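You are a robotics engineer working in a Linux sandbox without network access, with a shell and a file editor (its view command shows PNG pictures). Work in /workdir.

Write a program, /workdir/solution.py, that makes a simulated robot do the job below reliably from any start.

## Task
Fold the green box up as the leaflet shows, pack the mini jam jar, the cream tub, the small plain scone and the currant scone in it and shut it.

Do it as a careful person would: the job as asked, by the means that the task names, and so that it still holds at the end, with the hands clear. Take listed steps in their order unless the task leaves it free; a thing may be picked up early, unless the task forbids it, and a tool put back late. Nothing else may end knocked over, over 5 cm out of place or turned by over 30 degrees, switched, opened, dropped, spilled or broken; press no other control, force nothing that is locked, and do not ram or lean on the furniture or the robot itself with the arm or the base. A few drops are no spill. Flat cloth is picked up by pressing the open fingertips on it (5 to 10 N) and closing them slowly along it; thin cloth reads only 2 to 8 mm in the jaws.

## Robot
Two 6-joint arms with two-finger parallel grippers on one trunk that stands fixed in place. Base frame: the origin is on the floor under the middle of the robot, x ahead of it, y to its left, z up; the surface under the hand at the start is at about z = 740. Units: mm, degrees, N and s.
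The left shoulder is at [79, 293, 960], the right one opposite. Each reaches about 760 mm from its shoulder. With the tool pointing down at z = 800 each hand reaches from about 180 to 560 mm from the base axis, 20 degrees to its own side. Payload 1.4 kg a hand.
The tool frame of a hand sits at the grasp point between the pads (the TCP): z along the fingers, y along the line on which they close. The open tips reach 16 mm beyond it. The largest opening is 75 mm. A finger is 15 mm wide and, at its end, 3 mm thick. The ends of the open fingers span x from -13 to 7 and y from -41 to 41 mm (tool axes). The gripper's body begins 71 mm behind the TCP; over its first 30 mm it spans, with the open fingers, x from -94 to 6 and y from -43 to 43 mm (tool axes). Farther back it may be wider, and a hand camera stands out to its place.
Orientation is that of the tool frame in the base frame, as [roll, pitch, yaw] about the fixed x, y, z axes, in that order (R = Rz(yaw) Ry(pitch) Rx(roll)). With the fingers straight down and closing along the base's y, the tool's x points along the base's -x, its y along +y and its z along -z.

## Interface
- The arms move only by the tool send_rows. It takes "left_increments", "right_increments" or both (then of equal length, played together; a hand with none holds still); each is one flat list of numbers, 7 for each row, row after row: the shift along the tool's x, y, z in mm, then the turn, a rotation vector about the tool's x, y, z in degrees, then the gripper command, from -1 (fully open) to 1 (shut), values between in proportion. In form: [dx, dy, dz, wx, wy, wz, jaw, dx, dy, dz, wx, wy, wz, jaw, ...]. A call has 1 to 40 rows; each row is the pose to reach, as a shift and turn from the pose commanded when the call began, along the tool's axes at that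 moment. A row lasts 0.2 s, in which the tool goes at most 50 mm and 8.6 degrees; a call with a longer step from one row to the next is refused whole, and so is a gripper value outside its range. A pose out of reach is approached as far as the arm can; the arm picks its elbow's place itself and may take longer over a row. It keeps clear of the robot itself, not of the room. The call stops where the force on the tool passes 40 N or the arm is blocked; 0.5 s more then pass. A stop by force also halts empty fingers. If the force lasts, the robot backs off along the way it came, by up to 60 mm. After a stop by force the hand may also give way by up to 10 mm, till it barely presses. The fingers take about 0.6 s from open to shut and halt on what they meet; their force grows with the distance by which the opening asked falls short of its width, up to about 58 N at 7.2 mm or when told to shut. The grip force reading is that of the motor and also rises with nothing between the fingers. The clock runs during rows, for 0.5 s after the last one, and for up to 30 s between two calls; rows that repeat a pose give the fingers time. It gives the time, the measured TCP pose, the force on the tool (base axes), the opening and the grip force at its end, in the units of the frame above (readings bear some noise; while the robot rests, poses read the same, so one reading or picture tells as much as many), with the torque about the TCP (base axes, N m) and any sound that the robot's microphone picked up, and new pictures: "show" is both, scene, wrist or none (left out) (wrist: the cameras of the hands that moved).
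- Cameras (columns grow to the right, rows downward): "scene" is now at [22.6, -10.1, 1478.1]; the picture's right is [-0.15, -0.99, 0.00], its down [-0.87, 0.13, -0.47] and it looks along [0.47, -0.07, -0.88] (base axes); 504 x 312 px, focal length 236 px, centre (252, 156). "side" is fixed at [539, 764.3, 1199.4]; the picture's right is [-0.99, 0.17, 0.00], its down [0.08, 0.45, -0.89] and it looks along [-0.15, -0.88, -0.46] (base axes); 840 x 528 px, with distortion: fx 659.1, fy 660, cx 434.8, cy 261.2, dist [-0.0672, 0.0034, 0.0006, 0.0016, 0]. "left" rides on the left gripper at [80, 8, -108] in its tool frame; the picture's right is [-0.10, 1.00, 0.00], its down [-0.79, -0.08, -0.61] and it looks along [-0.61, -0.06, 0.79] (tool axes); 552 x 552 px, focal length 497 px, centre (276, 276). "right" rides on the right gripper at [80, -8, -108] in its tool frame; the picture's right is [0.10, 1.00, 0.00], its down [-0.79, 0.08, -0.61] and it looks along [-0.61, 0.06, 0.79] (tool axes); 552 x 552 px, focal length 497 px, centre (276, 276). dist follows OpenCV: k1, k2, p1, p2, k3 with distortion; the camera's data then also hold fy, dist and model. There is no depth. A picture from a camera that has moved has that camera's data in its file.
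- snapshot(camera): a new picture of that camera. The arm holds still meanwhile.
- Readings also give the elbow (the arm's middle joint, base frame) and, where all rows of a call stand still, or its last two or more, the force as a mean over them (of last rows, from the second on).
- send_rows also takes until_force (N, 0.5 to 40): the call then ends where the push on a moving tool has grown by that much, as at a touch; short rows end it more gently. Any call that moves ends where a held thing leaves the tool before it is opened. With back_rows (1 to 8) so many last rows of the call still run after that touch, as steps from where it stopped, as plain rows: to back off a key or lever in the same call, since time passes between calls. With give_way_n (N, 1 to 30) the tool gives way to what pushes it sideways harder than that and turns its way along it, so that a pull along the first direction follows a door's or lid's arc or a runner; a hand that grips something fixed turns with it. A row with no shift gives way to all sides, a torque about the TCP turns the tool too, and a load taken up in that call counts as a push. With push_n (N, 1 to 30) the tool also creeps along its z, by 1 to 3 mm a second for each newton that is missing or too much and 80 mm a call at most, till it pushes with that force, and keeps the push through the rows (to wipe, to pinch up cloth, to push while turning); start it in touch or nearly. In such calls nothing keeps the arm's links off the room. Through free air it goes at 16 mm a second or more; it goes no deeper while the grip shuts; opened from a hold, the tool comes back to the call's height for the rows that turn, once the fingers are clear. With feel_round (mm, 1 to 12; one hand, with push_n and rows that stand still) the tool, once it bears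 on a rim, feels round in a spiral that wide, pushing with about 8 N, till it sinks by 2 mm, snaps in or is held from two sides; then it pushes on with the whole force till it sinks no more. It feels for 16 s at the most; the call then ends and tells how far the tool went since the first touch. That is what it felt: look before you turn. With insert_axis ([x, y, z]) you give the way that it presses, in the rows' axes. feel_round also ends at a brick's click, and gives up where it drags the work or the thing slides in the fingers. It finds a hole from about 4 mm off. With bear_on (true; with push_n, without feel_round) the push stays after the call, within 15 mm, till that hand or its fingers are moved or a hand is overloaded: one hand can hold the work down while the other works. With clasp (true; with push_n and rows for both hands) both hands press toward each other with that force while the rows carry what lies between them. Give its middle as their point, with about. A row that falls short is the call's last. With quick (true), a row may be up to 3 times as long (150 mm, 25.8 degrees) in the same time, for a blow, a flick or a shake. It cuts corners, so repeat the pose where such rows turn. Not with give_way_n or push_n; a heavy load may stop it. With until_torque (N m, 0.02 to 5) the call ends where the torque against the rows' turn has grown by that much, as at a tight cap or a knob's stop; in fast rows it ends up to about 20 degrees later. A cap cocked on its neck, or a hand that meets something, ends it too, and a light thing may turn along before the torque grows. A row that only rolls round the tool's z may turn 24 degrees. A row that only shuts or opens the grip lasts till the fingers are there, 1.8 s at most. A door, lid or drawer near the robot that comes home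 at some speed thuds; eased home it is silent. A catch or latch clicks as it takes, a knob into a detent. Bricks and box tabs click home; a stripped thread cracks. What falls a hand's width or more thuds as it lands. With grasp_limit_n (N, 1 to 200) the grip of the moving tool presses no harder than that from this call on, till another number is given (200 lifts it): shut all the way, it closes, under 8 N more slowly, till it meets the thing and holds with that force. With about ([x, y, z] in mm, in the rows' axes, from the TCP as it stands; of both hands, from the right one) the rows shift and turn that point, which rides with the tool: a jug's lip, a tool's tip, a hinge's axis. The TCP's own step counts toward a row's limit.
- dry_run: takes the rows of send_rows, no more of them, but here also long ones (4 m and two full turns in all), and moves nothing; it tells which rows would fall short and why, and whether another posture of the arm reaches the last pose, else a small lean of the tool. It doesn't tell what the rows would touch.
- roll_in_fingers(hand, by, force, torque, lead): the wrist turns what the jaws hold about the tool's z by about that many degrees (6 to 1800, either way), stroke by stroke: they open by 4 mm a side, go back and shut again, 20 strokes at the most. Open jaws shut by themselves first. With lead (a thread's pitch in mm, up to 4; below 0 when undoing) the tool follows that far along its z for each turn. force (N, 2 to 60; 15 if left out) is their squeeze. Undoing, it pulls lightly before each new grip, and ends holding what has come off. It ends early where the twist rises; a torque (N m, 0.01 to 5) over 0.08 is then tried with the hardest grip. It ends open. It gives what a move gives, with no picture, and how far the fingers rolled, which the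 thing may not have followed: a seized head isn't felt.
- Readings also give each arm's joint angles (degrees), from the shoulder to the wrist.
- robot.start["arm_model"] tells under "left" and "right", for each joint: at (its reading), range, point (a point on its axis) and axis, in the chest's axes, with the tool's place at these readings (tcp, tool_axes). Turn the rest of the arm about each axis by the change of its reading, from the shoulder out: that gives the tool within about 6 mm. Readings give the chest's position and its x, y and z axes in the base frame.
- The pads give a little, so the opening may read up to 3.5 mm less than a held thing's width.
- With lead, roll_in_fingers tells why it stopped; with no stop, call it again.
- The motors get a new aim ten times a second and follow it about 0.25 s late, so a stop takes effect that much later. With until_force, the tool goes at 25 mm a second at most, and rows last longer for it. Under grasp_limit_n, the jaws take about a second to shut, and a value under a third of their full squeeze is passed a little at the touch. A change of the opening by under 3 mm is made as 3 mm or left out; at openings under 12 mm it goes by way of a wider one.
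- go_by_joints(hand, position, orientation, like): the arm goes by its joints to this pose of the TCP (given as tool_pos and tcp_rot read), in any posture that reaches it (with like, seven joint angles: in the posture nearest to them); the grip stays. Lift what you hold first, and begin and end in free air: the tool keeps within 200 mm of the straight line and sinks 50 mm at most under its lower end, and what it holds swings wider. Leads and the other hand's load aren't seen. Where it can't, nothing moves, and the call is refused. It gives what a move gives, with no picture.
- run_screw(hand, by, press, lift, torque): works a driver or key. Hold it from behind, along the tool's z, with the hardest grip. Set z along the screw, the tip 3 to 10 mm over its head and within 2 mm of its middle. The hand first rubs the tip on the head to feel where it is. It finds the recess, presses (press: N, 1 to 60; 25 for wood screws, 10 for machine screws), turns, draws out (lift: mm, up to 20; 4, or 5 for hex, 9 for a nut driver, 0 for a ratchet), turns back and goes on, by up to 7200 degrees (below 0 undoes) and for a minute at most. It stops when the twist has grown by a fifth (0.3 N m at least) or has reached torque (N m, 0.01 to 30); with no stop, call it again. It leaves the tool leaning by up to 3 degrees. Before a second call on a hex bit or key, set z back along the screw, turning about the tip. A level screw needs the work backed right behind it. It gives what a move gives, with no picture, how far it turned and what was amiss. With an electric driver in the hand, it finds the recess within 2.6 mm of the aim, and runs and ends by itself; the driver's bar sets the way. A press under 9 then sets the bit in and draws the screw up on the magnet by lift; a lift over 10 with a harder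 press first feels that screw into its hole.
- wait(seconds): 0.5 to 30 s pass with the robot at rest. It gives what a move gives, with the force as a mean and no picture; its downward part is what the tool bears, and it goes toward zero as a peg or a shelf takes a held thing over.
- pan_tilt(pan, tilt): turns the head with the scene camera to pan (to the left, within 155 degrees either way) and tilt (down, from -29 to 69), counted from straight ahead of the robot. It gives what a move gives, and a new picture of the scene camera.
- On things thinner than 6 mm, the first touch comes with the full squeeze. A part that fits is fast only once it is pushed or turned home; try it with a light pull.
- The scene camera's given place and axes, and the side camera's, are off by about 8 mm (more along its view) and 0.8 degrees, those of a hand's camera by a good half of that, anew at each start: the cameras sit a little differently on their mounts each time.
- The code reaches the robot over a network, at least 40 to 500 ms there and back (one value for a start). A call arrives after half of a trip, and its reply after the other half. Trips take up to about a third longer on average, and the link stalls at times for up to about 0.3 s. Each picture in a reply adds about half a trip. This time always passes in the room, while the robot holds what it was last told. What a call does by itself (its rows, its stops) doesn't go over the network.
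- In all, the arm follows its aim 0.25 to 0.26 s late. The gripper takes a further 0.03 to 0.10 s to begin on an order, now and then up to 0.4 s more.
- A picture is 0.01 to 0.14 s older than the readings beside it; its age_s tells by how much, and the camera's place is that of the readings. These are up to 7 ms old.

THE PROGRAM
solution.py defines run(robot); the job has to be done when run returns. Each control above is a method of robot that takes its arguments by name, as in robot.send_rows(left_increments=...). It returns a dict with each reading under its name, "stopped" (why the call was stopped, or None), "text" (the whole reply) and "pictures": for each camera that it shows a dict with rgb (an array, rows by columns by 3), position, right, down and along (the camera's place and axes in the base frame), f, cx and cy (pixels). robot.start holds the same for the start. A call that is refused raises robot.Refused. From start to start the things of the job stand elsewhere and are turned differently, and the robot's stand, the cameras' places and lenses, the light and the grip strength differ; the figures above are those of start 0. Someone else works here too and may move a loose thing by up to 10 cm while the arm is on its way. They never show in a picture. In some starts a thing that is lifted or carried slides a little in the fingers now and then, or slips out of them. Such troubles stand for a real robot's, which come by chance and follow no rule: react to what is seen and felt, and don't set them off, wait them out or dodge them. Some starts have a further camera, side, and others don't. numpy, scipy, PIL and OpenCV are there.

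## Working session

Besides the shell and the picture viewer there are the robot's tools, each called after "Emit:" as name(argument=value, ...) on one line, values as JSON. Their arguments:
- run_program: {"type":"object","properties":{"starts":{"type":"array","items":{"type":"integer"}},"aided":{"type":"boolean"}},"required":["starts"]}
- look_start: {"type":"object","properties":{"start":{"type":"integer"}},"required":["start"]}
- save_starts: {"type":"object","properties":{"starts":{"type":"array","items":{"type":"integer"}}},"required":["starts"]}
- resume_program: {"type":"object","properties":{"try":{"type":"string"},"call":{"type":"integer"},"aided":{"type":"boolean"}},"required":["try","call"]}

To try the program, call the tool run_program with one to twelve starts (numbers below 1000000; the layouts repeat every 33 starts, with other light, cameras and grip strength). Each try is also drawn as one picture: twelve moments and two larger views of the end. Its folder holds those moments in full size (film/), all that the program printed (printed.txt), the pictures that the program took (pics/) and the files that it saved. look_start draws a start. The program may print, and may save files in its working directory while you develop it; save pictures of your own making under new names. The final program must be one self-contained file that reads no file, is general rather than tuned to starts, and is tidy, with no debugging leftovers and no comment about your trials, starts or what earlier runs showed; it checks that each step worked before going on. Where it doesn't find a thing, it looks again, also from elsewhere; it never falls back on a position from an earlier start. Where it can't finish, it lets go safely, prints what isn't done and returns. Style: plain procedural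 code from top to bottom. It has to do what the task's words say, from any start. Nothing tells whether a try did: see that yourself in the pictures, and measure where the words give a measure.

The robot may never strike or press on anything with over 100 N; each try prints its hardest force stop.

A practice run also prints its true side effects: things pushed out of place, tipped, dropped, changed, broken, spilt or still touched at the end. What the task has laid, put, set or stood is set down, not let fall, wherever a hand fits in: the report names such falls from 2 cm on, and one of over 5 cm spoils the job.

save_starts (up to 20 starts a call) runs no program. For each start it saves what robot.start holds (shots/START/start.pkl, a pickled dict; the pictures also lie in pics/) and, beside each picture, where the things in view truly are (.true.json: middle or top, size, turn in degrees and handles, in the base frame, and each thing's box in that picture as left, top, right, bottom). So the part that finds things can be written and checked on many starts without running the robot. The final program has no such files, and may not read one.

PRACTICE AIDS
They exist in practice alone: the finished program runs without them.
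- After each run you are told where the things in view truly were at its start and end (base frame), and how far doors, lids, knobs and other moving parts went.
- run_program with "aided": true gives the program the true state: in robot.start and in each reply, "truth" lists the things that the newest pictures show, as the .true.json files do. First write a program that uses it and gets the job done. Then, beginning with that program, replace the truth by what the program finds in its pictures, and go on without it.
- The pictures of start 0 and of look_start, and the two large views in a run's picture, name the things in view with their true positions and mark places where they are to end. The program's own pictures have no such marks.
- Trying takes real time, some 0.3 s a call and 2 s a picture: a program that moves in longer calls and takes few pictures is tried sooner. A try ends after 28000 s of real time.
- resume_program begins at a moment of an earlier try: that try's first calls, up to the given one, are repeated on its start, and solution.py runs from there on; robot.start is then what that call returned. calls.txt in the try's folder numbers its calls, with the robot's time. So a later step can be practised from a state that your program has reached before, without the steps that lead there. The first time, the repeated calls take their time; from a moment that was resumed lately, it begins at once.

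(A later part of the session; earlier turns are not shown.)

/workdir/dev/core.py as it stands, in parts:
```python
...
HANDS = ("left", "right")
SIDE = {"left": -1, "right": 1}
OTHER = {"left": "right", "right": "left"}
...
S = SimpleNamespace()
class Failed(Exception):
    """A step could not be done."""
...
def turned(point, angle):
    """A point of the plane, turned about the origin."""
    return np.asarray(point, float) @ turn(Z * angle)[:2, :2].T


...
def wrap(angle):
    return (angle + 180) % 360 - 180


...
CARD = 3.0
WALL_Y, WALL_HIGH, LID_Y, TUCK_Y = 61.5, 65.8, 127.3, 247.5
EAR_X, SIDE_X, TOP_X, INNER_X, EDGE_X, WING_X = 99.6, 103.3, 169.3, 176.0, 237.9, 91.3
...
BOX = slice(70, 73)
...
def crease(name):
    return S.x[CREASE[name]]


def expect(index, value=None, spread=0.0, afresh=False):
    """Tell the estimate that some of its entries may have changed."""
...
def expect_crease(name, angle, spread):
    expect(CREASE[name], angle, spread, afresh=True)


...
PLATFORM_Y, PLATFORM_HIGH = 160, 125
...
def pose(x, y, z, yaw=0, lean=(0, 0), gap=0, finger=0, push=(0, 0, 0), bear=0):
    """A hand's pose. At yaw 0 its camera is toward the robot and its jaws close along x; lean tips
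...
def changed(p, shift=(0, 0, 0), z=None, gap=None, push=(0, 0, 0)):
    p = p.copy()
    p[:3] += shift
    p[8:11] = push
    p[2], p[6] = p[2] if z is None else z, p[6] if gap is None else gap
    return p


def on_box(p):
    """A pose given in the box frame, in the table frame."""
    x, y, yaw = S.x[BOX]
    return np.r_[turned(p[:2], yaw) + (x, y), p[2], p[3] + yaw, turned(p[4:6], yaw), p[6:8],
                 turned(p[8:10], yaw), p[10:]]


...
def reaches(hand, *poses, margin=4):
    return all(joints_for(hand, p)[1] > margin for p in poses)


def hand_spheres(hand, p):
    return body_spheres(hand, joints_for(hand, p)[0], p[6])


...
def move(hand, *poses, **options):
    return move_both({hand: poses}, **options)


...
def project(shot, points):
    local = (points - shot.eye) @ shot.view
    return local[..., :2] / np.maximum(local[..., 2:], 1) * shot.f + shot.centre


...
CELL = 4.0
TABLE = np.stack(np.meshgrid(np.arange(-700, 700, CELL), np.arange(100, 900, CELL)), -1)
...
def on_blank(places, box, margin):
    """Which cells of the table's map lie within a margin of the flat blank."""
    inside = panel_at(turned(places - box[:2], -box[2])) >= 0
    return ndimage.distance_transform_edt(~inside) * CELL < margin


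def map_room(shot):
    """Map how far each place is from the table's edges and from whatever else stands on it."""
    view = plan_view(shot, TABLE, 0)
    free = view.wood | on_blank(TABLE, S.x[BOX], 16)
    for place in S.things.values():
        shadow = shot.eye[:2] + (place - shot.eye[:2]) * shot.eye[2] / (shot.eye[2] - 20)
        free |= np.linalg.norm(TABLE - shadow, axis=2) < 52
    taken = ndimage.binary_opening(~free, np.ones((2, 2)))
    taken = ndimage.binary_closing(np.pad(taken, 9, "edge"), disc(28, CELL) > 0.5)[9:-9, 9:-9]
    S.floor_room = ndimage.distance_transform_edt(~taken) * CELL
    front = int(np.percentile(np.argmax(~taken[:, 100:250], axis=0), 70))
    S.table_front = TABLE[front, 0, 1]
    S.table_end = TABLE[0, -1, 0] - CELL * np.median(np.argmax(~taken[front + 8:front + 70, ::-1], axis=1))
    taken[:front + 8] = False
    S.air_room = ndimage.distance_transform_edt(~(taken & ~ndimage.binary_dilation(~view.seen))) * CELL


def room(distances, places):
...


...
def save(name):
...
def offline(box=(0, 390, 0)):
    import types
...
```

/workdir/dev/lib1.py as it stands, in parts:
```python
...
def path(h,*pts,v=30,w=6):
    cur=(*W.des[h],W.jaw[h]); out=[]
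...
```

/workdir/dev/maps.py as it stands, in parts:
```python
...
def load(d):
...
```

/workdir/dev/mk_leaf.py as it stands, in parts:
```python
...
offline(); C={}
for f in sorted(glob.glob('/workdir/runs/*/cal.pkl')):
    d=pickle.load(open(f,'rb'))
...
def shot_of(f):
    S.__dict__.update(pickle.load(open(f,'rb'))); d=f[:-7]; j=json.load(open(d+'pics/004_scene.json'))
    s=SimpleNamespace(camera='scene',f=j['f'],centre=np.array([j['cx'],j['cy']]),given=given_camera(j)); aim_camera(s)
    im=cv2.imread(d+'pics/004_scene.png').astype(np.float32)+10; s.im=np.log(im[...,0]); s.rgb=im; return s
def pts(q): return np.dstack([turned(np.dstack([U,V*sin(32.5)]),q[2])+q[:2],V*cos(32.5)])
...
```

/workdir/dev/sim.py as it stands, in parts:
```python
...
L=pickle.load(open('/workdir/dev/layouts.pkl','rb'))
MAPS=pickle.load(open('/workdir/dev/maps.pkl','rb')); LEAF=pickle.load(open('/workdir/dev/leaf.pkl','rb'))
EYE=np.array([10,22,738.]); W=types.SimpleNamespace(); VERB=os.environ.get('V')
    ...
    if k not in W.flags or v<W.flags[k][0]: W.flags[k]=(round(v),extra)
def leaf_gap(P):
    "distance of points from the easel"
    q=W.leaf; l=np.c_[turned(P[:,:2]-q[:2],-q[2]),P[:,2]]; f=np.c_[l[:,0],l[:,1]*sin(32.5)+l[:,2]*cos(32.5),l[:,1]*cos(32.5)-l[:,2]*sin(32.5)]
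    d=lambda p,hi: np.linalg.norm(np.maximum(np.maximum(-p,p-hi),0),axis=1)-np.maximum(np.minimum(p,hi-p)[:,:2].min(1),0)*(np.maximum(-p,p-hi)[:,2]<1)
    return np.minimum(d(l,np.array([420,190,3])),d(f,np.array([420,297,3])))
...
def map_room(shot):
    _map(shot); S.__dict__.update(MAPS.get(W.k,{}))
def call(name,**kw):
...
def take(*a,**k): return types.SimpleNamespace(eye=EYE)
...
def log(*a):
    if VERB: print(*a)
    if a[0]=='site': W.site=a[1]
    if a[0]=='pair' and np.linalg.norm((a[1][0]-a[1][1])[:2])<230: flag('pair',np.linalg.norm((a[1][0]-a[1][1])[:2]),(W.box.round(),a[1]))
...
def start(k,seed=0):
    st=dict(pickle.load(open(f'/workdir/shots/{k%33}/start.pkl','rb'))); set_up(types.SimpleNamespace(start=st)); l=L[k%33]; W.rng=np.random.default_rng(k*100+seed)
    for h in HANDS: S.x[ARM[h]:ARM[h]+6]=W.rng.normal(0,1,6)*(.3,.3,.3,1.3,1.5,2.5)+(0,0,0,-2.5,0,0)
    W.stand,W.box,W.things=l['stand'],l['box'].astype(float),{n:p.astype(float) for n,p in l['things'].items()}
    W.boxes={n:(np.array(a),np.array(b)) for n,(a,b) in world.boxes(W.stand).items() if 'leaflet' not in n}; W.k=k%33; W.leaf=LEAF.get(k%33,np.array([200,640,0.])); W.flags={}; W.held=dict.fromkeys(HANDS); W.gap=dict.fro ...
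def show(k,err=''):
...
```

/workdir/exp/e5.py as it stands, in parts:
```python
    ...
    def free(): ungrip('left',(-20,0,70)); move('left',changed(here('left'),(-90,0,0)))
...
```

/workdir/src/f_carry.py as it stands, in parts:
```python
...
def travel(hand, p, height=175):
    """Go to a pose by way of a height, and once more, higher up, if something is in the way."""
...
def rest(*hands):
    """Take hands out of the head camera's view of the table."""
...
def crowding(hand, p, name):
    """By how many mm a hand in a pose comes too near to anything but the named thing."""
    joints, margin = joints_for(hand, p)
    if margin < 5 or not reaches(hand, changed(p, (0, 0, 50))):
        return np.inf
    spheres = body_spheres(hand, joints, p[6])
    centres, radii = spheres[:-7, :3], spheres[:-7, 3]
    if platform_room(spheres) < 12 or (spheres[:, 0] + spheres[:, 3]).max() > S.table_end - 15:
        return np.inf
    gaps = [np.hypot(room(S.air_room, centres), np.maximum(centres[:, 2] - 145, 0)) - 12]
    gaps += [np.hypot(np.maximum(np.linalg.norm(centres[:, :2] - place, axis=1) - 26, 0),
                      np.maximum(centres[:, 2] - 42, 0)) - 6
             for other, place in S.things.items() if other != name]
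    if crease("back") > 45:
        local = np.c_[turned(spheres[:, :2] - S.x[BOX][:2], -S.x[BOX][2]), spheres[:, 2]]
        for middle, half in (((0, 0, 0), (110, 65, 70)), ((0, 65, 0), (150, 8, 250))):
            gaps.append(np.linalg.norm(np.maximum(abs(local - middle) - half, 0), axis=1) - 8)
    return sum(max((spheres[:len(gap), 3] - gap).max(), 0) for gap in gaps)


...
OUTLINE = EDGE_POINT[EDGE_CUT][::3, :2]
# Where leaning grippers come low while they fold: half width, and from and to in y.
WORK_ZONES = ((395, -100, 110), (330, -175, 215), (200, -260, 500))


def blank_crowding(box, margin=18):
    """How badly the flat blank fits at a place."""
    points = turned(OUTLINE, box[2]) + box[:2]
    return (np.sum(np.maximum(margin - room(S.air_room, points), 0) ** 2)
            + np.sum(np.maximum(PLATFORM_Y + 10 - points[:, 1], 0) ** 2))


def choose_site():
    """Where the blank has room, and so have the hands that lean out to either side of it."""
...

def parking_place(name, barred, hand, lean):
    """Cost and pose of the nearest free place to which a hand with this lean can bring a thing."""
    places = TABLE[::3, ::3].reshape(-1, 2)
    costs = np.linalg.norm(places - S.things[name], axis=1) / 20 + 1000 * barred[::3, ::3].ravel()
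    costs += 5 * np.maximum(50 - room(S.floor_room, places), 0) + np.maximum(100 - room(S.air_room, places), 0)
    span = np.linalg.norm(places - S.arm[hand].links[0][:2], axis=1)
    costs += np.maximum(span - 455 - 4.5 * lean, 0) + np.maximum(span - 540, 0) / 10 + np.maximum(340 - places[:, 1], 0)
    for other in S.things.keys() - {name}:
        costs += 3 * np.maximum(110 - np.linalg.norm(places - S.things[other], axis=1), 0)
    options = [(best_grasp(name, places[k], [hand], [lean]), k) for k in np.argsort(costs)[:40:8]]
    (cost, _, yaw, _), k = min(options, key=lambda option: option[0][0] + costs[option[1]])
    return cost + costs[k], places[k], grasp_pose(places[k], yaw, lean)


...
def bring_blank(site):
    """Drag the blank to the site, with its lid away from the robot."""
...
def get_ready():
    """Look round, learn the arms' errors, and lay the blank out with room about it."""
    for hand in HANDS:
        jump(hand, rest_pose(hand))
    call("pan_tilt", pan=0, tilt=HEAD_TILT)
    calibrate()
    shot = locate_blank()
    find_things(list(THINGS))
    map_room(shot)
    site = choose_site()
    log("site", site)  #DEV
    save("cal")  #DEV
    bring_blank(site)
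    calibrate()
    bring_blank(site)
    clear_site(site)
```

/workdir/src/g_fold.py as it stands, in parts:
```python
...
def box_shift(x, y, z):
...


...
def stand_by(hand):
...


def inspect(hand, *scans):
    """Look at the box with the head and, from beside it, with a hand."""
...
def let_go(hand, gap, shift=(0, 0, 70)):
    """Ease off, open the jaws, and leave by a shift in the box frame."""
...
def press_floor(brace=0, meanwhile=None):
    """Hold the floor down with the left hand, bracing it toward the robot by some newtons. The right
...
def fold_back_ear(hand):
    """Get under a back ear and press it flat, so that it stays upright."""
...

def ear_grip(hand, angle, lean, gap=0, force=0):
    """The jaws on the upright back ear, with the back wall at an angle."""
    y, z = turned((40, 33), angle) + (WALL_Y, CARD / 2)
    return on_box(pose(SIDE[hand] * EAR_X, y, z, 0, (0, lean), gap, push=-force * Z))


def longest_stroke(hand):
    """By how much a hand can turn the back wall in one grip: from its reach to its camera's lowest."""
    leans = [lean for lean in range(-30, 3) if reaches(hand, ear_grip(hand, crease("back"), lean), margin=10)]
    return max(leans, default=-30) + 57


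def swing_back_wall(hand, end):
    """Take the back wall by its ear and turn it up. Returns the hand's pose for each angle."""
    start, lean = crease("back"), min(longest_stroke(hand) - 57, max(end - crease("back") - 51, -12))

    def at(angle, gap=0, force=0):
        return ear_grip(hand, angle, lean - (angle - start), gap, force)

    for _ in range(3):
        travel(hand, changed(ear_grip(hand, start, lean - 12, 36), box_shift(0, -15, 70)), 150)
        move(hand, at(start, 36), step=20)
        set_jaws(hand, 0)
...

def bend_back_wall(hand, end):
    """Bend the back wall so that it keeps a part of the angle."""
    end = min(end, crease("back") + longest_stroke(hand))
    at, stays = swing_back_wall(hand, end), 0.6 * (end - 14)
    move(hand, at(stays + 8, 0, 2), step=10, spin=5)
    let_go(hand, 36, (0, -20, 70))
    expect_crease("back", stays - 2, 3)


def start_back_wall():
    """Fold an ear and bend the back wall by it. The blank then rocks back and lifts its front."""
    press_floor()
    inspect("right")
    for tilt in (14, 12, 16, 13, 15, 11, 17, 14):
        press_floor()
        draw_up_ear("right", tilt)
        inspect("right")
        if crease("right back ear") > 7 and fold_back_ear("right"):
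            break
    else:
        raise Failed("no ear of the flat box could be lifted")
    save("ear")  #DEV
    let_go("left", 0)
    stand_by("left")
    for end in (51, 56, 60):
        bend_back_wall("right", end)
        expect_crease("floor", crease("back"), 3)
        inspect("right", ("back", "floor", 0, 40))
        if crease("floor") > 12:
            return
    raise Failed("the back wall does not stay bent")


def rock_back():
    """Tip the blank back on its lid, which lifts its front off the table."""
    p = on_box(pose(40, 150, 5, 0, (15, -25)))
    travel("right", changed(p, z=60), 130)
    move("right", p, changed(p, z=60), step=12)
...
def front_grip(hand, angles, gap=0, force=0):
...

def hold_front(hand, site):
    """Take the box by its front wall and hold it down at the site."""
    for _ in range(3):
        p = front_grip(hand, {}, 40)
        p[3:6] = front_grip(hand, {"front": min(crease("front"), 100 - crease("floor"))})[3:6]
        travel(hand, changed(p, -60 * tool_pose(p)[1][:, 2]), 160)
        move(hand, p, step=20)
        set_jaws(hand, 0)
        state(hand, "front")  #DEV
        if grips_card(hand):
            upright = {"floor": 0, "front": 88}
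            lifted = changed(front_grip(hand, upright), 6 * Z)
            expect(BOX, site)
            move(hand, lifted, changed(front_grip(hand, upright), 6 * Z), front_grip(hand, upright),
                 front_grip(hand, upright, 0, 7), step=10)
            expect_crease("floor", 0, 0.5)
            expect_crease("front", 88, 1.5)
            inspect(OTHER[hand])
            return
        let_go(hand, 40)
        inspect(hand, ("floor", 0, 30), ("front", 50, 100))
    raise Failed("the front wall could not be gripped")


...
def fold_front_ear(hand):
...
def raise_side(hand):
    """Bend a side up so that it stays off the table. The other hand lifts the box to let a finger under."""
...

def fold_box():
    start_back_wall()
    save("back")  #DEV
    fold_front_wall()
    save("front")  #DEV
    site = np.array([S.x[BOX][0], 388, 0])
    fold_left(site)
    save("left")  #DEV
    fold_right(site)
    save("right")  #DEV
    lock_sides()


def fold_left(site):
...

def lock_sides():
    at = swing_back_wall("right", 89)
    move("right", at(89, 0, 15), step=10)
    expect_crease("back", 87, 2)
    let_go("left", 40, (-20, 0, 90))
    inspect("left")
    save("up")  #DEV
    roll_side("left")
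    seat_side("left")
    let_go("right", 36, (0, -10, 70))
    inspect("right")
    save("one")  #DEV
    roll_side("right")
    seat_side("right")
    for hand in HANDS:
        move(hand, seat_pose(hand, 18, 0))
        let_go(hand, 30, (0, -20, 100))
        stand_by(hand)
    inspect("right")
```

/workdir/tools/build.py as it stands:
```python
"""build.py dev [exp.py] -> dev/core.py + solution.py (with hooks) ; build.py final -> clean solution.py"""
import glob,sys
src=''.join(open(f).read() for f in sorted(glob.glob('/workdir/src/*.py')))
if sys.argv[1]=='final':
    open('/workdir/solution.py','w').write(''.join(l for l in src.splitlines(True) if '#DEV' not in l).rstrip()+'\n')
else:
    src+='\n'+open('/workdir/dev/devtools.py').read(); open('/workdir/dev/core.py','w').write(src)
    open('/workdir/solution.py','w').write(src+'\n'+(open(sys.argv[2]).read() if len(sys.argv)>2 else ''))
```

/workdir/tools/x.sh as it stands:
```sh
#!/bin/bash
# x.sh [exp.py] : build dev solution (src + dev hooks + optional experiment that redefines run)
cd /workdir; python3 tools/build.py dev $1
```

View /workdir/view/a.png

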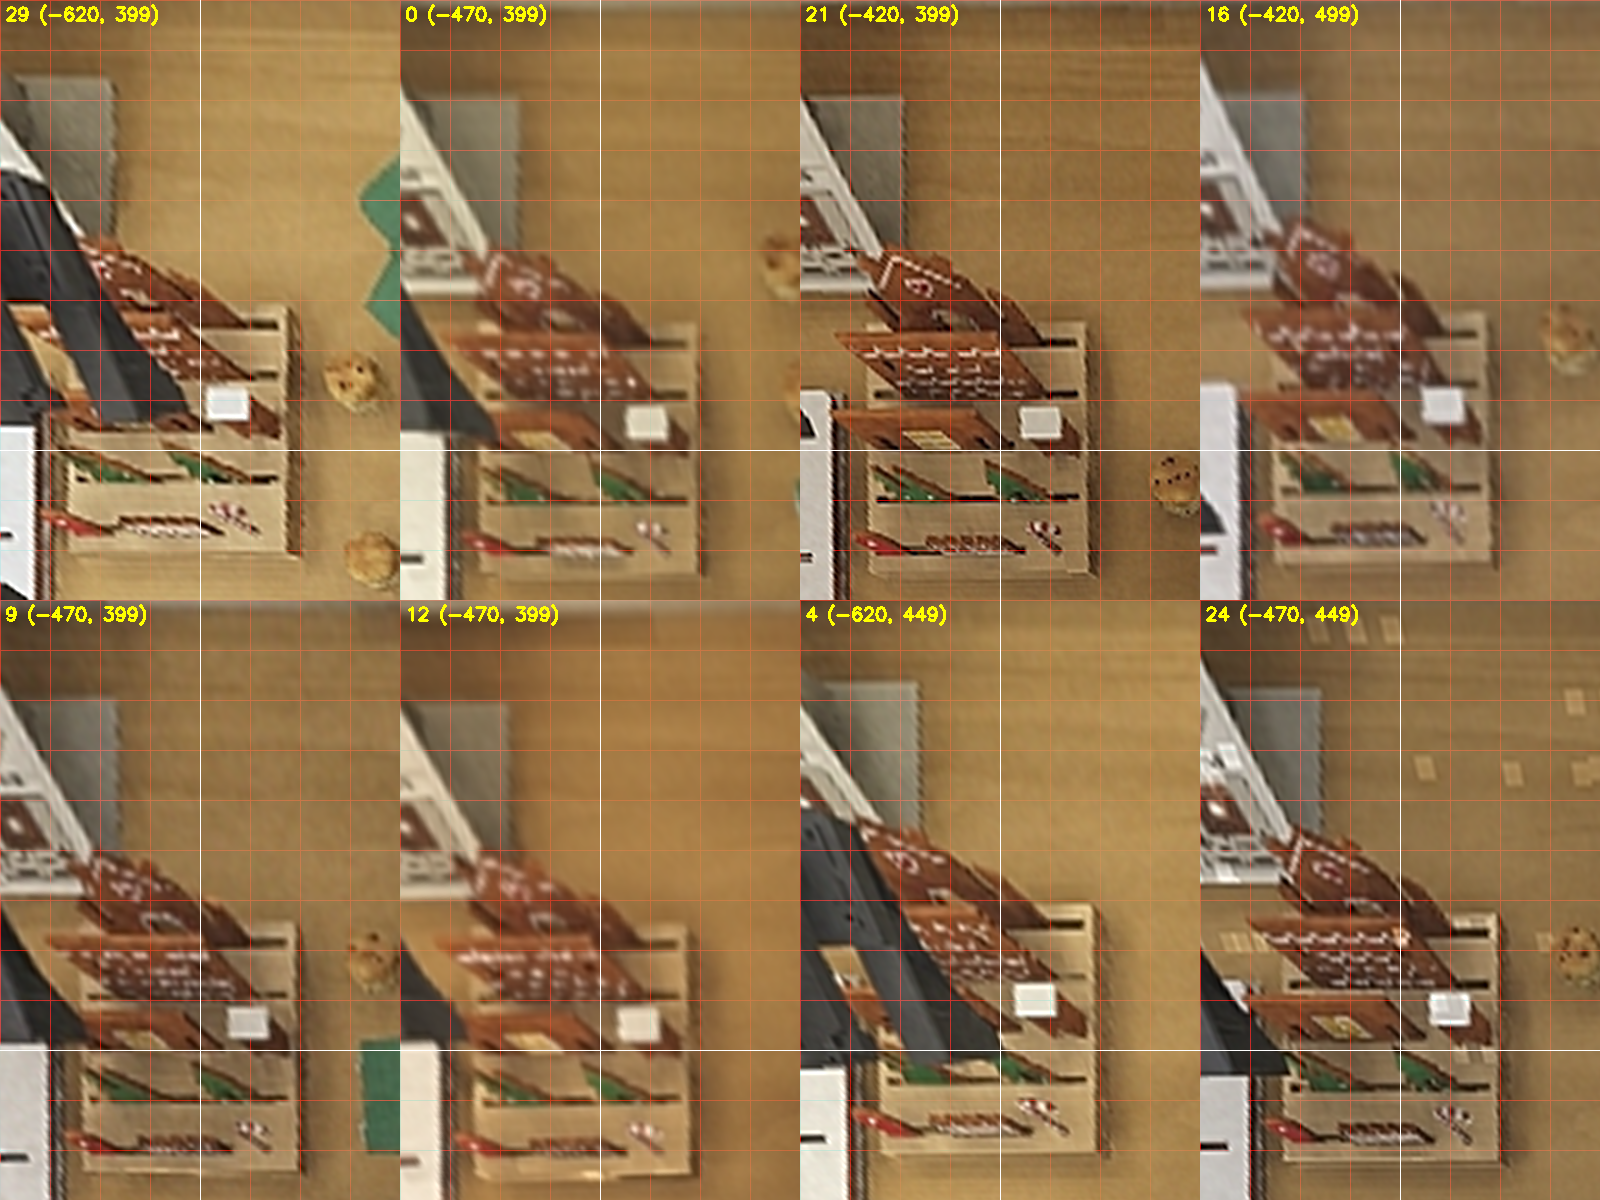

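```bash
cd /workdir && cp -r src src_097 && python3 - <<'E'
import sys; sys.path.insert(0,'tools'); from sub import sub
sub('e','''    S.air_room = ndimage.distance_transform_edt(~(taken & ~ndimage.binary_dilation(~view.seen))) * CELL
''','''    taken &= ~ndimage.binary_dilation(~view.seen)
    S.air_room = (ndimage.distance_transform_edt(~taken) - ndimage.distance_transform_edt(taken)) * CELL
''')
sub('f','''    gaps = [np.hypot(room(S.air_room, centres), np.maximum(centres[:, 2] - 145, 0)) - 12]''',
'''    gaps = [np.hypot(np.maximum(room(S.air_room, centres), 0), np.maximum(centres[:, 2] - 145, 0)) - 12]''')
s=open('src/f_carry.py').read()
a=s.index("def blank_crowding("); b=s.index("def parking_place(")
s=s[:a]+'''def blank_crowding(box, margin):
    """How badly the flat blank fits at a place."""
    points = turned(OUTLINE, box[2]) + box[:2]
    return (np.sum(np.maximum(margin - room(S.air_room, points), 0) ** 2)
            + np.sum(np.maximum(PLATFORM_Y - points[:, 1], 0) ** 2))


def choose_sites():
    """A place for each stage of the folding. They differ only as far as a cramped table asks."""
    S.sites, last = {}, 0
    for stage, (lid_low, nearest, best, discs) in STAGES.items():
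        def cost(site):
            lack = [max(radius - room(S.air_room, site[:2] + (x, y)), 0) for x, y, radius in discs]
            return (lid_low * blank_crowding(site, 28) + 8 * np.sum(np.square(lack))
                    + 0.1 * (site[0] - last) ** 2 + 0.5 * (site[1] - best) ** 2)

        S.sites[stage] = min((np.array([x, y, 0.0]) for x in range(-240, 101, 5)
                              for y in range(best, nearest - 1, -5)), key=cost)
        last = S.sites[stage][0]


def next_stage(box, site):
    """Where to drag the blank next on its way to a site."""
    def rubbing(step, margin):
        return sum(blank_crowding(box + step * share, margin) for share in (0.5, 1, (1, 1, 0.5), (0.6, 0.6, 1)))

    way = np.r_[site[:2] - box[:2], wrap(site[2] - box[2])]
    stages = max(np.linalg.norm(way[:2]) / 60, abs(way[2]) / 16)
    if stages < 0.35 or stages < 1 and rubbing(way, 15) < 30:
        return box + way
    way /= max(np.ceil(stages), 2)
    shifts = [np.array([x, y, 0]) for x in range(-48, 49, 12) for y in range(-48, 49, 12)]
    return box + way + min(shifts, key=lambda shift: shift @ shift + rubbing(way + shift, 32))


def in_the_way(site, margin):
    """The cells of the table's map that the blank crosses on its way to a site or that the folding needs."""
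    box, cells = S.x[BOX], on_blank(TABLE, S.x[BOX], margin + 30)
    for _ in range(14):
        box = next_stage(box, site)
        cells |= on_blank(TABLE, box, margin + 35)
    for stage, (lid_low, *_) in STAGES.items():
        x, y = (TABLE - S.sites[stage][:2]).transpose(2, 0, 1)
        for half, near, far in WORK_ZONES[lid_low:]:
            cells |= (abs(x) < half + margin) & (y > near - margin) & (y < far + margin)
    return cells


'''+s[b:]
open('src/f_carry.py','w').write(s)
sub('f','''WORK_ZONES = ((395, -100, 110), (330, -175, 215), (200, -260, 500))
''','''WORK_ZONES = ((395, -100, 110), (330, -175, 215), (200, -260, 500))
# For each stage of the folding: whether the lid still lies low, the box's least and best distance
# from the robot, and the discs about it (x, y, radius) that have to be free.
STAGES = {"sides": (False, 368, 388, ((-315, 20, 90), (315, 20, 90), (147, 95, 10))),
          "left ears": (True, 388, 388, ((-270, 110, 45),)),
          "first ear": (True, 290, 400, ((165, 150, 25), (235, 160, 22))),
          "front wall": (True, 395, 400, ())}
''')
sub('f','''    site = choose_site()
    log("site", site)  #DEV
''','''    choose_sites()
    site = S.sites["first ear"]
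    log("site", S.sites)  #DEV
''')
sub('g','''def ear_grip(hand, angle, lean, gap=0, force=0):
    """The jaws on the upright back ear, with the back wall at an angle."""
    y, z = turned((40, 33), angle) + (WALL_Y, CARD / 2)
    return on_box(pose(SIDE[hand] * EAR_X, y, z, 0, (0, lean), gap, push=-force * Z))


def longest_stroke(hand):
    """By how much a hand can turn the back wall in one grip: from its reach to its camera's lowest."""
    leans = [lean for lean in range(-30, 3) if reaches(hand, ear_grip(hand, crease("back"), lean), margin=10)]
    return max(leans, default=-30) + 57


def swing_back_wall(hand, end):
    """Take the back wall by its ear and turn it up. Returns the hand's pose for each angle."""
    start, lean = crease("back"), min(longest_stroke(hand) - 57, max(end - crease("back") - 51, -12))

    def at(angle, gap=0, force=0):
        return ear_grip(hand, angle, lean - (angle - start), gap, force)

    for _ in range(3):
        travel(hand, changed(ear_grip(hand, start, lean - 12, 36), box_shift(0, -15, 70)), 150)
''','''def ear_grip(ear, angle, lean, gap=0, force=0):
    """The jaws on the left or right back ear, with the back wall at an angle."""
    y, z = turned((40, 33), angle) + (WALL_Y, CARD / 2)
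    return on_box(pose(SIDE[ear] * EAR_X, y, z, 0, (0, lean), gap, push=-force * Z))


def longest_stroke(hand, ear):
    """By how much a hand can turn the back wall in one grip: from its reach to its camera's lowest."""
    leans = [lean for lean in range(-30, 3) if reaches(hand, ear_grip(ear, crease("back"), lean), margin=10)]
    return max(leans, default=-30) + 57


def swing_back_wall(hand, ear, end):
    """Take the back wall by an ear and turn it up. Returns the hand's pose for each angle."""
    start, lean = crease("back"), min(longest_stroke(hand, ear) - 57, max(end - crease("back") - 51, -12))

    def at(angle, gap=0, force=0):
        return ear_grip(ear, angle, lean - (angle - start), gap, force)

    for _ in range(3):
        travel(hand, changed(ear_grip(ear, start, lean - 12, 36), box_shift(0, -15, 70)), 150)
''')
sub('g','''def bend_back_wall(hand, end):
    """Bend the back wall so that it keeps a part of the angle."""
    end = min(end, crease("back") + longest_stroke(hand))
    at, stays = swing_back_wall(hand, end), 0.6 * (end - 14)
''','''def bend_back_wall(hand, ear, end):
    """Bend the back wall so that it keeps a part of the angle."""
    end = min(end, crease("back") + longest_stroke(hand, ear))
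    at, stays = swing_back_wall(hand, ear, end), 0.6 * (end - 14)
''')
sub('g','''def start_back_wall():
    """Fold an ear and bend the back wall by it. The blank then rocks back and lifts its front."""
    press_floor()
''','''def fold_first_ear():
    press_floor()
''')
sub('g','''    save("ear")  #DEV
    let_go("left", 0)
    stand_by("left")
    for end in (51, 56, 60):
        bend_back_wall("right", end)
        expect_crease("floor", crease("back"), 3)
        inspect("right", ("back", "floor", 0, 40))
''','''    let_go("left", 0)
    if np.linalg.norm(S.sites["front wall"] - S.sites["first ear"]) > 10:
        bring_blank(S.sites["front wall"])


def start_back_wall():
    """Bend the back wall by its first ear. The blank then rocks back and lifts its front."""
    hand = "right" if longest_stroke("right", "right") > 38 else "left"
    log("strokes", [longest_stroke(h, "right") for h in HANDS])  #DEV
    rest(OTHER[hand])
    for end in (51, 56, 60):
        bend_back_wall(hand, "right", end)
        expect_crease("floor", crease("back"), 3)
        inspect(hand, ("back", "floor", 0, 40))
''')
sub('g','''def hold_front(hand, site):
    """Take the box by its front wall and hold it down at the site."""
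''','''def carry_box(hand, site):
    """Take the box, which a hand holds by its front wall, to a site and hold it down there."""
    upright = {"floor": 0, "front": 88}
    lifted = changed(front_grip(hand, upright), 6 * Z)
    expect(BOX, site)
    move(hand, lifted, changed(front_grip(hand, upright), 6 * Z), front_grip(hand, upright),
         front_grip(hand, upright, 0, 7), step=10)
    expect_crease("floor", 0, 0.5)
    expect_crease("front", 88, 1.5)
    inspect(OTHER[hand])


def hold_front(hand, site):
    """Take the box by its front wall and hold it down at a site."""
''')
sub('g','''            upright = {"floor": 0, "front": 88}
            lifted = changed(front_grip(hand, upright), 6 * Z)
            expect(BOX, site)
            move(hand, lifted, changed(front_grip(hand, upright), 6 * Z), front_grip(hand, upright),
                 front_grip(hand, upright, 0, 7), step=10)
            expect_crease("floor", 0, 0.5)
            expect_crease("front", 88, 1.5)
            inspect(OTHER[hand])
            return
''','''            carry_box(hand, site)
            return
''')
s=open('src/g_fold.py').read()
a=s.index("def fold_box():"); b=s.index("def lock_sides():")
s=s[:a]+'''def fold_left():
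    """Fold the left ears in and bend the back wall and the left side up, while the right hand holds the box."""
    hold_front("right", S.sites["left ears"])
    fold_front_ear("left")
    if not any(fold_back_ear("left") for _ in range(3)):
        raise Failed("the left back ear does not stay in")
    for _ in range(4):
        bend_back_wall("left", "left", 96)
        inspect("left", ("back", 10, 70))
        if crease("back") > 42:
            break
    if np.linalg.norm(S.sites["sides"] - S.sites["left ears"]) > 5:
        carry_box("right", S.sites["sides"])
    raise_side("left")
    let_go("right", 40, (20, 0, 90))
    inspect("right", ("floor", 0, 45))


def fold_right():
    hold_front("left", S.sites["sides"])
    fold_front_ear("right")
    raise_side("right")


'''+s[b:].replace('swing_back_wall("right", 89)','swing_back_wall("right", "right", 89)').rstrip('\n')+'''


def fold_box():
    for step in (fold_first_ear, start_back_wall, fold_front_wall, fold_left, fold_right, lock_sides):
        step()
        save(step.__name__)  #DEV

'''
open('src/g_fold.py','w').write(s)
s=open('dev/sim.py').read()
s=s.replace("S.__dict__.update(MAPS.get(W.k,{}))","S.__dict__.update(MAPS.get(W.k,{})); t=S.air_room<=0; S.air_room=(ndimage.distance_transform_edt(~t)-ndimage.distance_transform_edt(t))*CELL")
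s=s.replace("if 'leaflet' not in n}","if 'leaf' not in n}")
s=s.replace("""def leaf_gap(P):
    "distance of points from the easel"
    q=W.leaf; l=""","""def leaf_gap(P): return np.minimum(easel(P,W.leaf),easel(P,np.array([W.stand[0]-505,W.stand[1]+165,0.])))
def easel(P,q):
    l=""")
s=s.replace("if a[0]=='site': W.site=a[1]","if a[0]=='site': W.site=[tuple(v[:2].astype(int).tolist()) for v in a[1].values()]\n    if a[0]=='strokes': W.site.append(a[1])")
open('dev/sim.py','w').write(s)
E
grep -h "CMP" runs/096_*/log.txt | grep -o "Ba=[0-9/]*" | sort | uniq -c | sort -k2 | awk '{printf "%s:%s ",$2,$1}'; echo; for d in runs/096_start3{77,80,88,95}; do awk '/SAVED front/,/SAVED left/' $d/log.txt | grep CMP | grep -o "Ba=[0-9/]*" | tr '\n' ' '; echo; done
tools/x.sh; time python3 dev/sim.py all 4 21 17 0 12 29 2>&1 | cut -c1-170
```

```text
Ba=11:1 Ba=12:13 Ba=13:10 Ba=15:1 Ba=16:18 Ba=17:41 Ba=24:1 Ba=27:9 Ba=28:2 Ba=29:1 Ba=32:4 Ba=33:16 Ba=34:11 Ba=34/32:1 Ba=36:19 Ba=36/34:4 Ba=36/35:1 Ba=37:11 Ba=88:21 Ba=89:111 Ba=90:24 
Ba=16 Ba=16 Ba=12 Ba=13 Ba=27 Ba=33 Ba=36 Ba=37 
Ba=16 Ba=16 Ba=11 Ba=12 Ba=27 Ba=34 Ba=34 
Ba=17 Ba=17 Ba=12 Ba=13 Ba=28 Ba=34 Ba=34 
Ba=17 Ba=17 Ba=12 Ba=13 Ba=27 Ba=32 Ba=36 Ba=36 
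4 site [(0, 388), (-40, 388), (-50, 395), (-50, 395), [35, 50]] drags 2 parks 4 rows 3071 calls 334 
21 site [(70, 388), (70, 388), (0, 395), (0, 400), [27, 57]] drags 4 parks 3 rows 3146 calls 332 
    leaflet fold_back_ear/travel -5 [177, 496, 33, -1, 50, -11]
    leaflet fold_first_ear/fold_back_ear -12 [174, 496, 20, -1, 50, -11]
    arms fold_left/fold_front_ear 9 [11, 336, 43, -15, -12, -8]
    bend fold_wings/leave_tuck -3 ('right', [190, 466, 256, 88, 60, 2])
0 site [(25, 388), (25, 388), (35, 385), (35, 400), [27, 59]] drags 4 parks 4 rows 3181 calls 342 
    rack pack_next/pick 1 ('rack rack', [-328, 533, 12, 4, 2, -24])
17 site [(0, 388), (-70, 388), (-75, 395), (-75, 400), [39, 46]] drags 4 parks 4 rows 3213 calls 344 
12 site [(15, 388), (-15, 388), (-15, 400), (-15, 400), [29, 54]] drags 1 parks 4 rows 3038 calls 329 
    rack raise_side/travel 5 ('rack fir', [-239, 388, 13, 13, -46, -32])
29 site [(5, 388), (-175, 388), (-240, 350), (-240, 395), [59, 27]] drags 5 parks 6 rows 3694 calls 373 
    bend carry/bring -3 ('left', [-657, 632, 160, 52, 37, -29])
    bend set_down/bring -3 ('left', [-657, 632, 149, 52, 37, -29])
    rack set_down/bring 0 ('rack rack', [-657, 632, 11, 52, 37, -29])
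    rack set_down/set_jaws 0 ('rack rack', [-657, 632, 11, 52, 37, -29])
    blank-leaflet bring_blank/drag -30 [-205, 461, 39]
    leaflet drag/drag -2 [-95, 505, 3, 0, 20, -25]
    bend fold_first_ear/draw_up_ear -5 ('right', [-102, 444, 42, 2, -10, -24])
    leaflet fold_back_ear/travel -46 [-68, 456, 33, 2, 50, -8]
    leaflet fold_first_ear/fold_back_ear -18 [-83, 456, 3, 2, 50, -8]
    bend fold_first_ear/fold_back_ear -10 ('right', [-185, 452, 15, 21, 18, -9])
    box-leaflet drag/drag 9 [-240, 406, 0]
    box-leaflet locate_blank/rest 9 [-240, 406, 0]
    bend fold_left/hold_front -9 ('right', [-168, 358, 124, 89, 18, 10])
    bend hold_front/set_jaws -8 ('right', [-182, 350, 81, 89, 18, 10])
    bend hold_front/carry_box -6 ('right', [-182, 346, 74, 89, 18, 7])
    box-leaflet hold_front/carry_box -112 [5, 388, 0]
    box-leaflet fold_left/carry_box -112 [5, 388, 0]
    box-leaflet stand_by/travel -112 [5, 388, 0]
    box-leaflet fold_left/raise_side -112 [5, 388, 0]
    box-leaflet raise_side/travel -112 [5, 388, 0]
    box-leaflet fold_left/let_go -112 [5, 388, 0]
    box-leaflet hold_front/travel -112 [5, 388, 0]
    box-leaflet fold_right/hold_front -112 [5, 388, 0]
    box-leaflet hold_front/set_jaws -112 [5, 388, 0]
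    box-leaflet fold_front_ear/travel -112 [5, 388, 0]
    box-leaflet fold_right/fold_front_ear -112 [5, 388, 0]
    box-leaflet fold_right/raise_side -112 [5, 388, 0]
    box-leaflet swing_back_wall/travel -112 [5, 388, 0]
    box-leaflet lock_sides/swing_back_wall -112 [5, 388, 0]
    box-leaflet swing_back_wall/set_jaws -112 [5, 388, 0]
    box-leaflet fold_box/lock_sides -112 [5, 388, 0]
    wall pick/travel -11 ('wall', [447, 487, 150, -90, -2, -5])
    rack pick/travel -18 ('rack gable', [-660, 637, 58, 32, 25, -40])
    leaflet pick/travel 6 [-660, 637, 58, 32, 25, -40]
    rack park/pick -18 ('rack gable', [-660, 637, 58, 32, 25, -40])
    leaflet park/pick 3 [-660, 637, 12, 32, 25, -40]
    rack pick/set_jaws -18 ('rack gable', [-660, 637, 12, 32, 25, -40])
    rack carry/bring -19 ('rack gable', [-660, 637, 119, 32, 27, -42])
real	1m32.741s
user	2m49.790s
sys	0m4.207s
```

```bash
cd /workdir && cat > /tmp/sp.py <<'E'
import sys; sys.path.insert(0,'/workdir/dev')
from core import *
offline((0,400,0))
for tag,p in (('entry',pose(177,500,33,0,(50,-10))),('in',pose(150,500,3,0,(50,-10))),('draw',pose(163,489,13,0,(14,0)))):
    sp=hand_spheres('right',p)[:-7]; sp[:,1]-=400
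    e=np.c_[sp,sp[:,0]+sp[:,3],sp[:,1]+sp[:,3]*1.19-0.64*sp[:,2]]
    print(tag); print(e[np.argsort(-e[:,5])[:8]].round()); 
    o=e[e[:,5]>60]; print(o[np.argsort(-o[:,4])[:3]].round())
E
python3 /tmp/sp.py
```

```text
entry
[[264. 169.  84.  20. 284. 139.]
 [247. 174.  84.  12. 259. 135.]
 [244. 164.  81.  12. 256. 126.]
 [263. 152.  81.  20. 283. 123.]
 [232. 173. 101.  12. 244. 122.]
 [321. 187. 167.  34. 355. 121.]
 [321. 187. 167.  32. 353. 118.]
 [241. 153.  78.  12. 253. 118.]]
[[321. 187. 167.  34. 355. 121.]
 [320. 166. 182.  34. 354.  90.]
 [321. 187. 167.  32. 353. 118.]]
in
[[237. 169.  54.  20. 257. 158.]
 [220. 174.  54.  12. 232. 154.]
 [217. 164.  51.  12. 229. 145.]
 [236. 152.  51.  20. 256. 143.]
 [205. 173.  71.  12. 217. 141.]
 [214. 153.  48.  12. 226. 137.]
 [290. 186. 142.  34. 324. 136.]
 [290. 186. 142.  32. 322. 134.]]
[[299. 115. 130.  31. 330.  69.]
 [293. 116. 126.  32. 325.  74.]
 [291. 142. 169.  34. 325.  75.]]
draw
[[192. 175.  82.  12. 204. 137.]
 [206. 171.  93.  20. 226. 135.]
 [170. 175.  87.  12. 182. 133.]
 [163. 171. 104.  20. 183. 128.]
 [191. 164.  80.  12. 203. 127.]
 [170. 164.  85.  12. 182. 124.]
 [193. 205. 192.  34. 227. 122.]
 [193. 205. 192.  32. 225. 120.]]
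[[203. 157. 192.  32. 235.  73.]
 [200. 168. 228.  34. 234.  63.]
 [203. 134. 172.  31. 234.  60.]]
```

```bash
cd /workdir && python3 - <<'E'
import sys; sys.path.insert(0,'tools'); from sub import sub
sub('e','''    taken &= ~ndimage.binary_dilation(~view.seen)
''','''    hidden = ndimage.binary_dilation(~view.seen, iterations=8)
    taken = taken[tuple(ndimage.distance_transform_edt(hidden, return_indices=True)[1])]
''')
sub('f','''(147, 95, 10))),''','''(147, 110, 10), (87, 130, 10))),''')
sub('f','''((165, 150, 25), (235, 160, 22))),''','''((200, 145, 10), (250, 155, 10), (320, 135, 8))),''')
sub('g','''    if np.linalg.norm(S.sites["front wall"] - S.sites["first ear"]) > 10:
''','''    aside, short = (S.sites["front wall"] - S.x[BOX])[:2]
    if abs(aside) > 20 or short > 12:
''')
sub('g','''        if crease("back") > 42:
''','''        if crease("back") > max(33, 87 - longest_stroke("right", "right")):
''')
E
cat > dev/mk_maps.py <<'E'
"""obstacle maps of all layouts by the present map_room, from the recorded head pictures"""
import sys,glob,json,pickle; sys.path.insert(0,'/workdir/dev')
from core import *
import core
offline(); C={}; M={}; ims=[]
for f in sorted(glob.glob('/workdir/runs/*/cal.pkl')):
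    d=pickle.load(open(f,'rb'))
    if 'table_end' in d: C[int(f.split('start')[1].split('/')[0])%33]=f
for k,f in sorted(C.items()):
    S.__dict__.update(pickle.load(open(f,'rb'))); d=f[:-7]; j=json.load(open(d+'pics/004_scene.json')); j['rgb']=cv2.imread(d+'pics/004_scene.png')[...,::-1]
    core.link_angles=lambda h:S.arm[h].joints
    s=take('scene',j); map_room(s); M[k]={n:getattr(S,n) for n in ('air_room','floor_room','table_front','table_end')}
    px=project(s,np.dstack([TABLE,0*TABLE[...,0]])).astype(np.float32); im=cv2.remap(s.rgb[...,::-1].copy(),px[...,0],px[...,1],1)
    im[S.floor_room==0]//=2; im[S.air_room<0,2]=200; im=im[::-1].copy(); cv2.putText(im,str(k),(5,15),0,.5,(0,255,255)); ims.append(im)
pickle.dump(M,open('/workdir/dev/maps.pkl','wb'))
ims+=[0*ims[0]]*(-len(ims)%5)
cv2.imwrite('/workdir/view/a.png',np.vstack([np.hstack(ims[i:i+5]) for i in range(0,len(ims),5)]))
E
sed -i 's/; t=S.air_room<=0; S.air_room=.*$//' dev/sim.py; tools/x.sh; rm -f view/a.png; python3 dev/mk_maps.py
```

```text
(no output)
```

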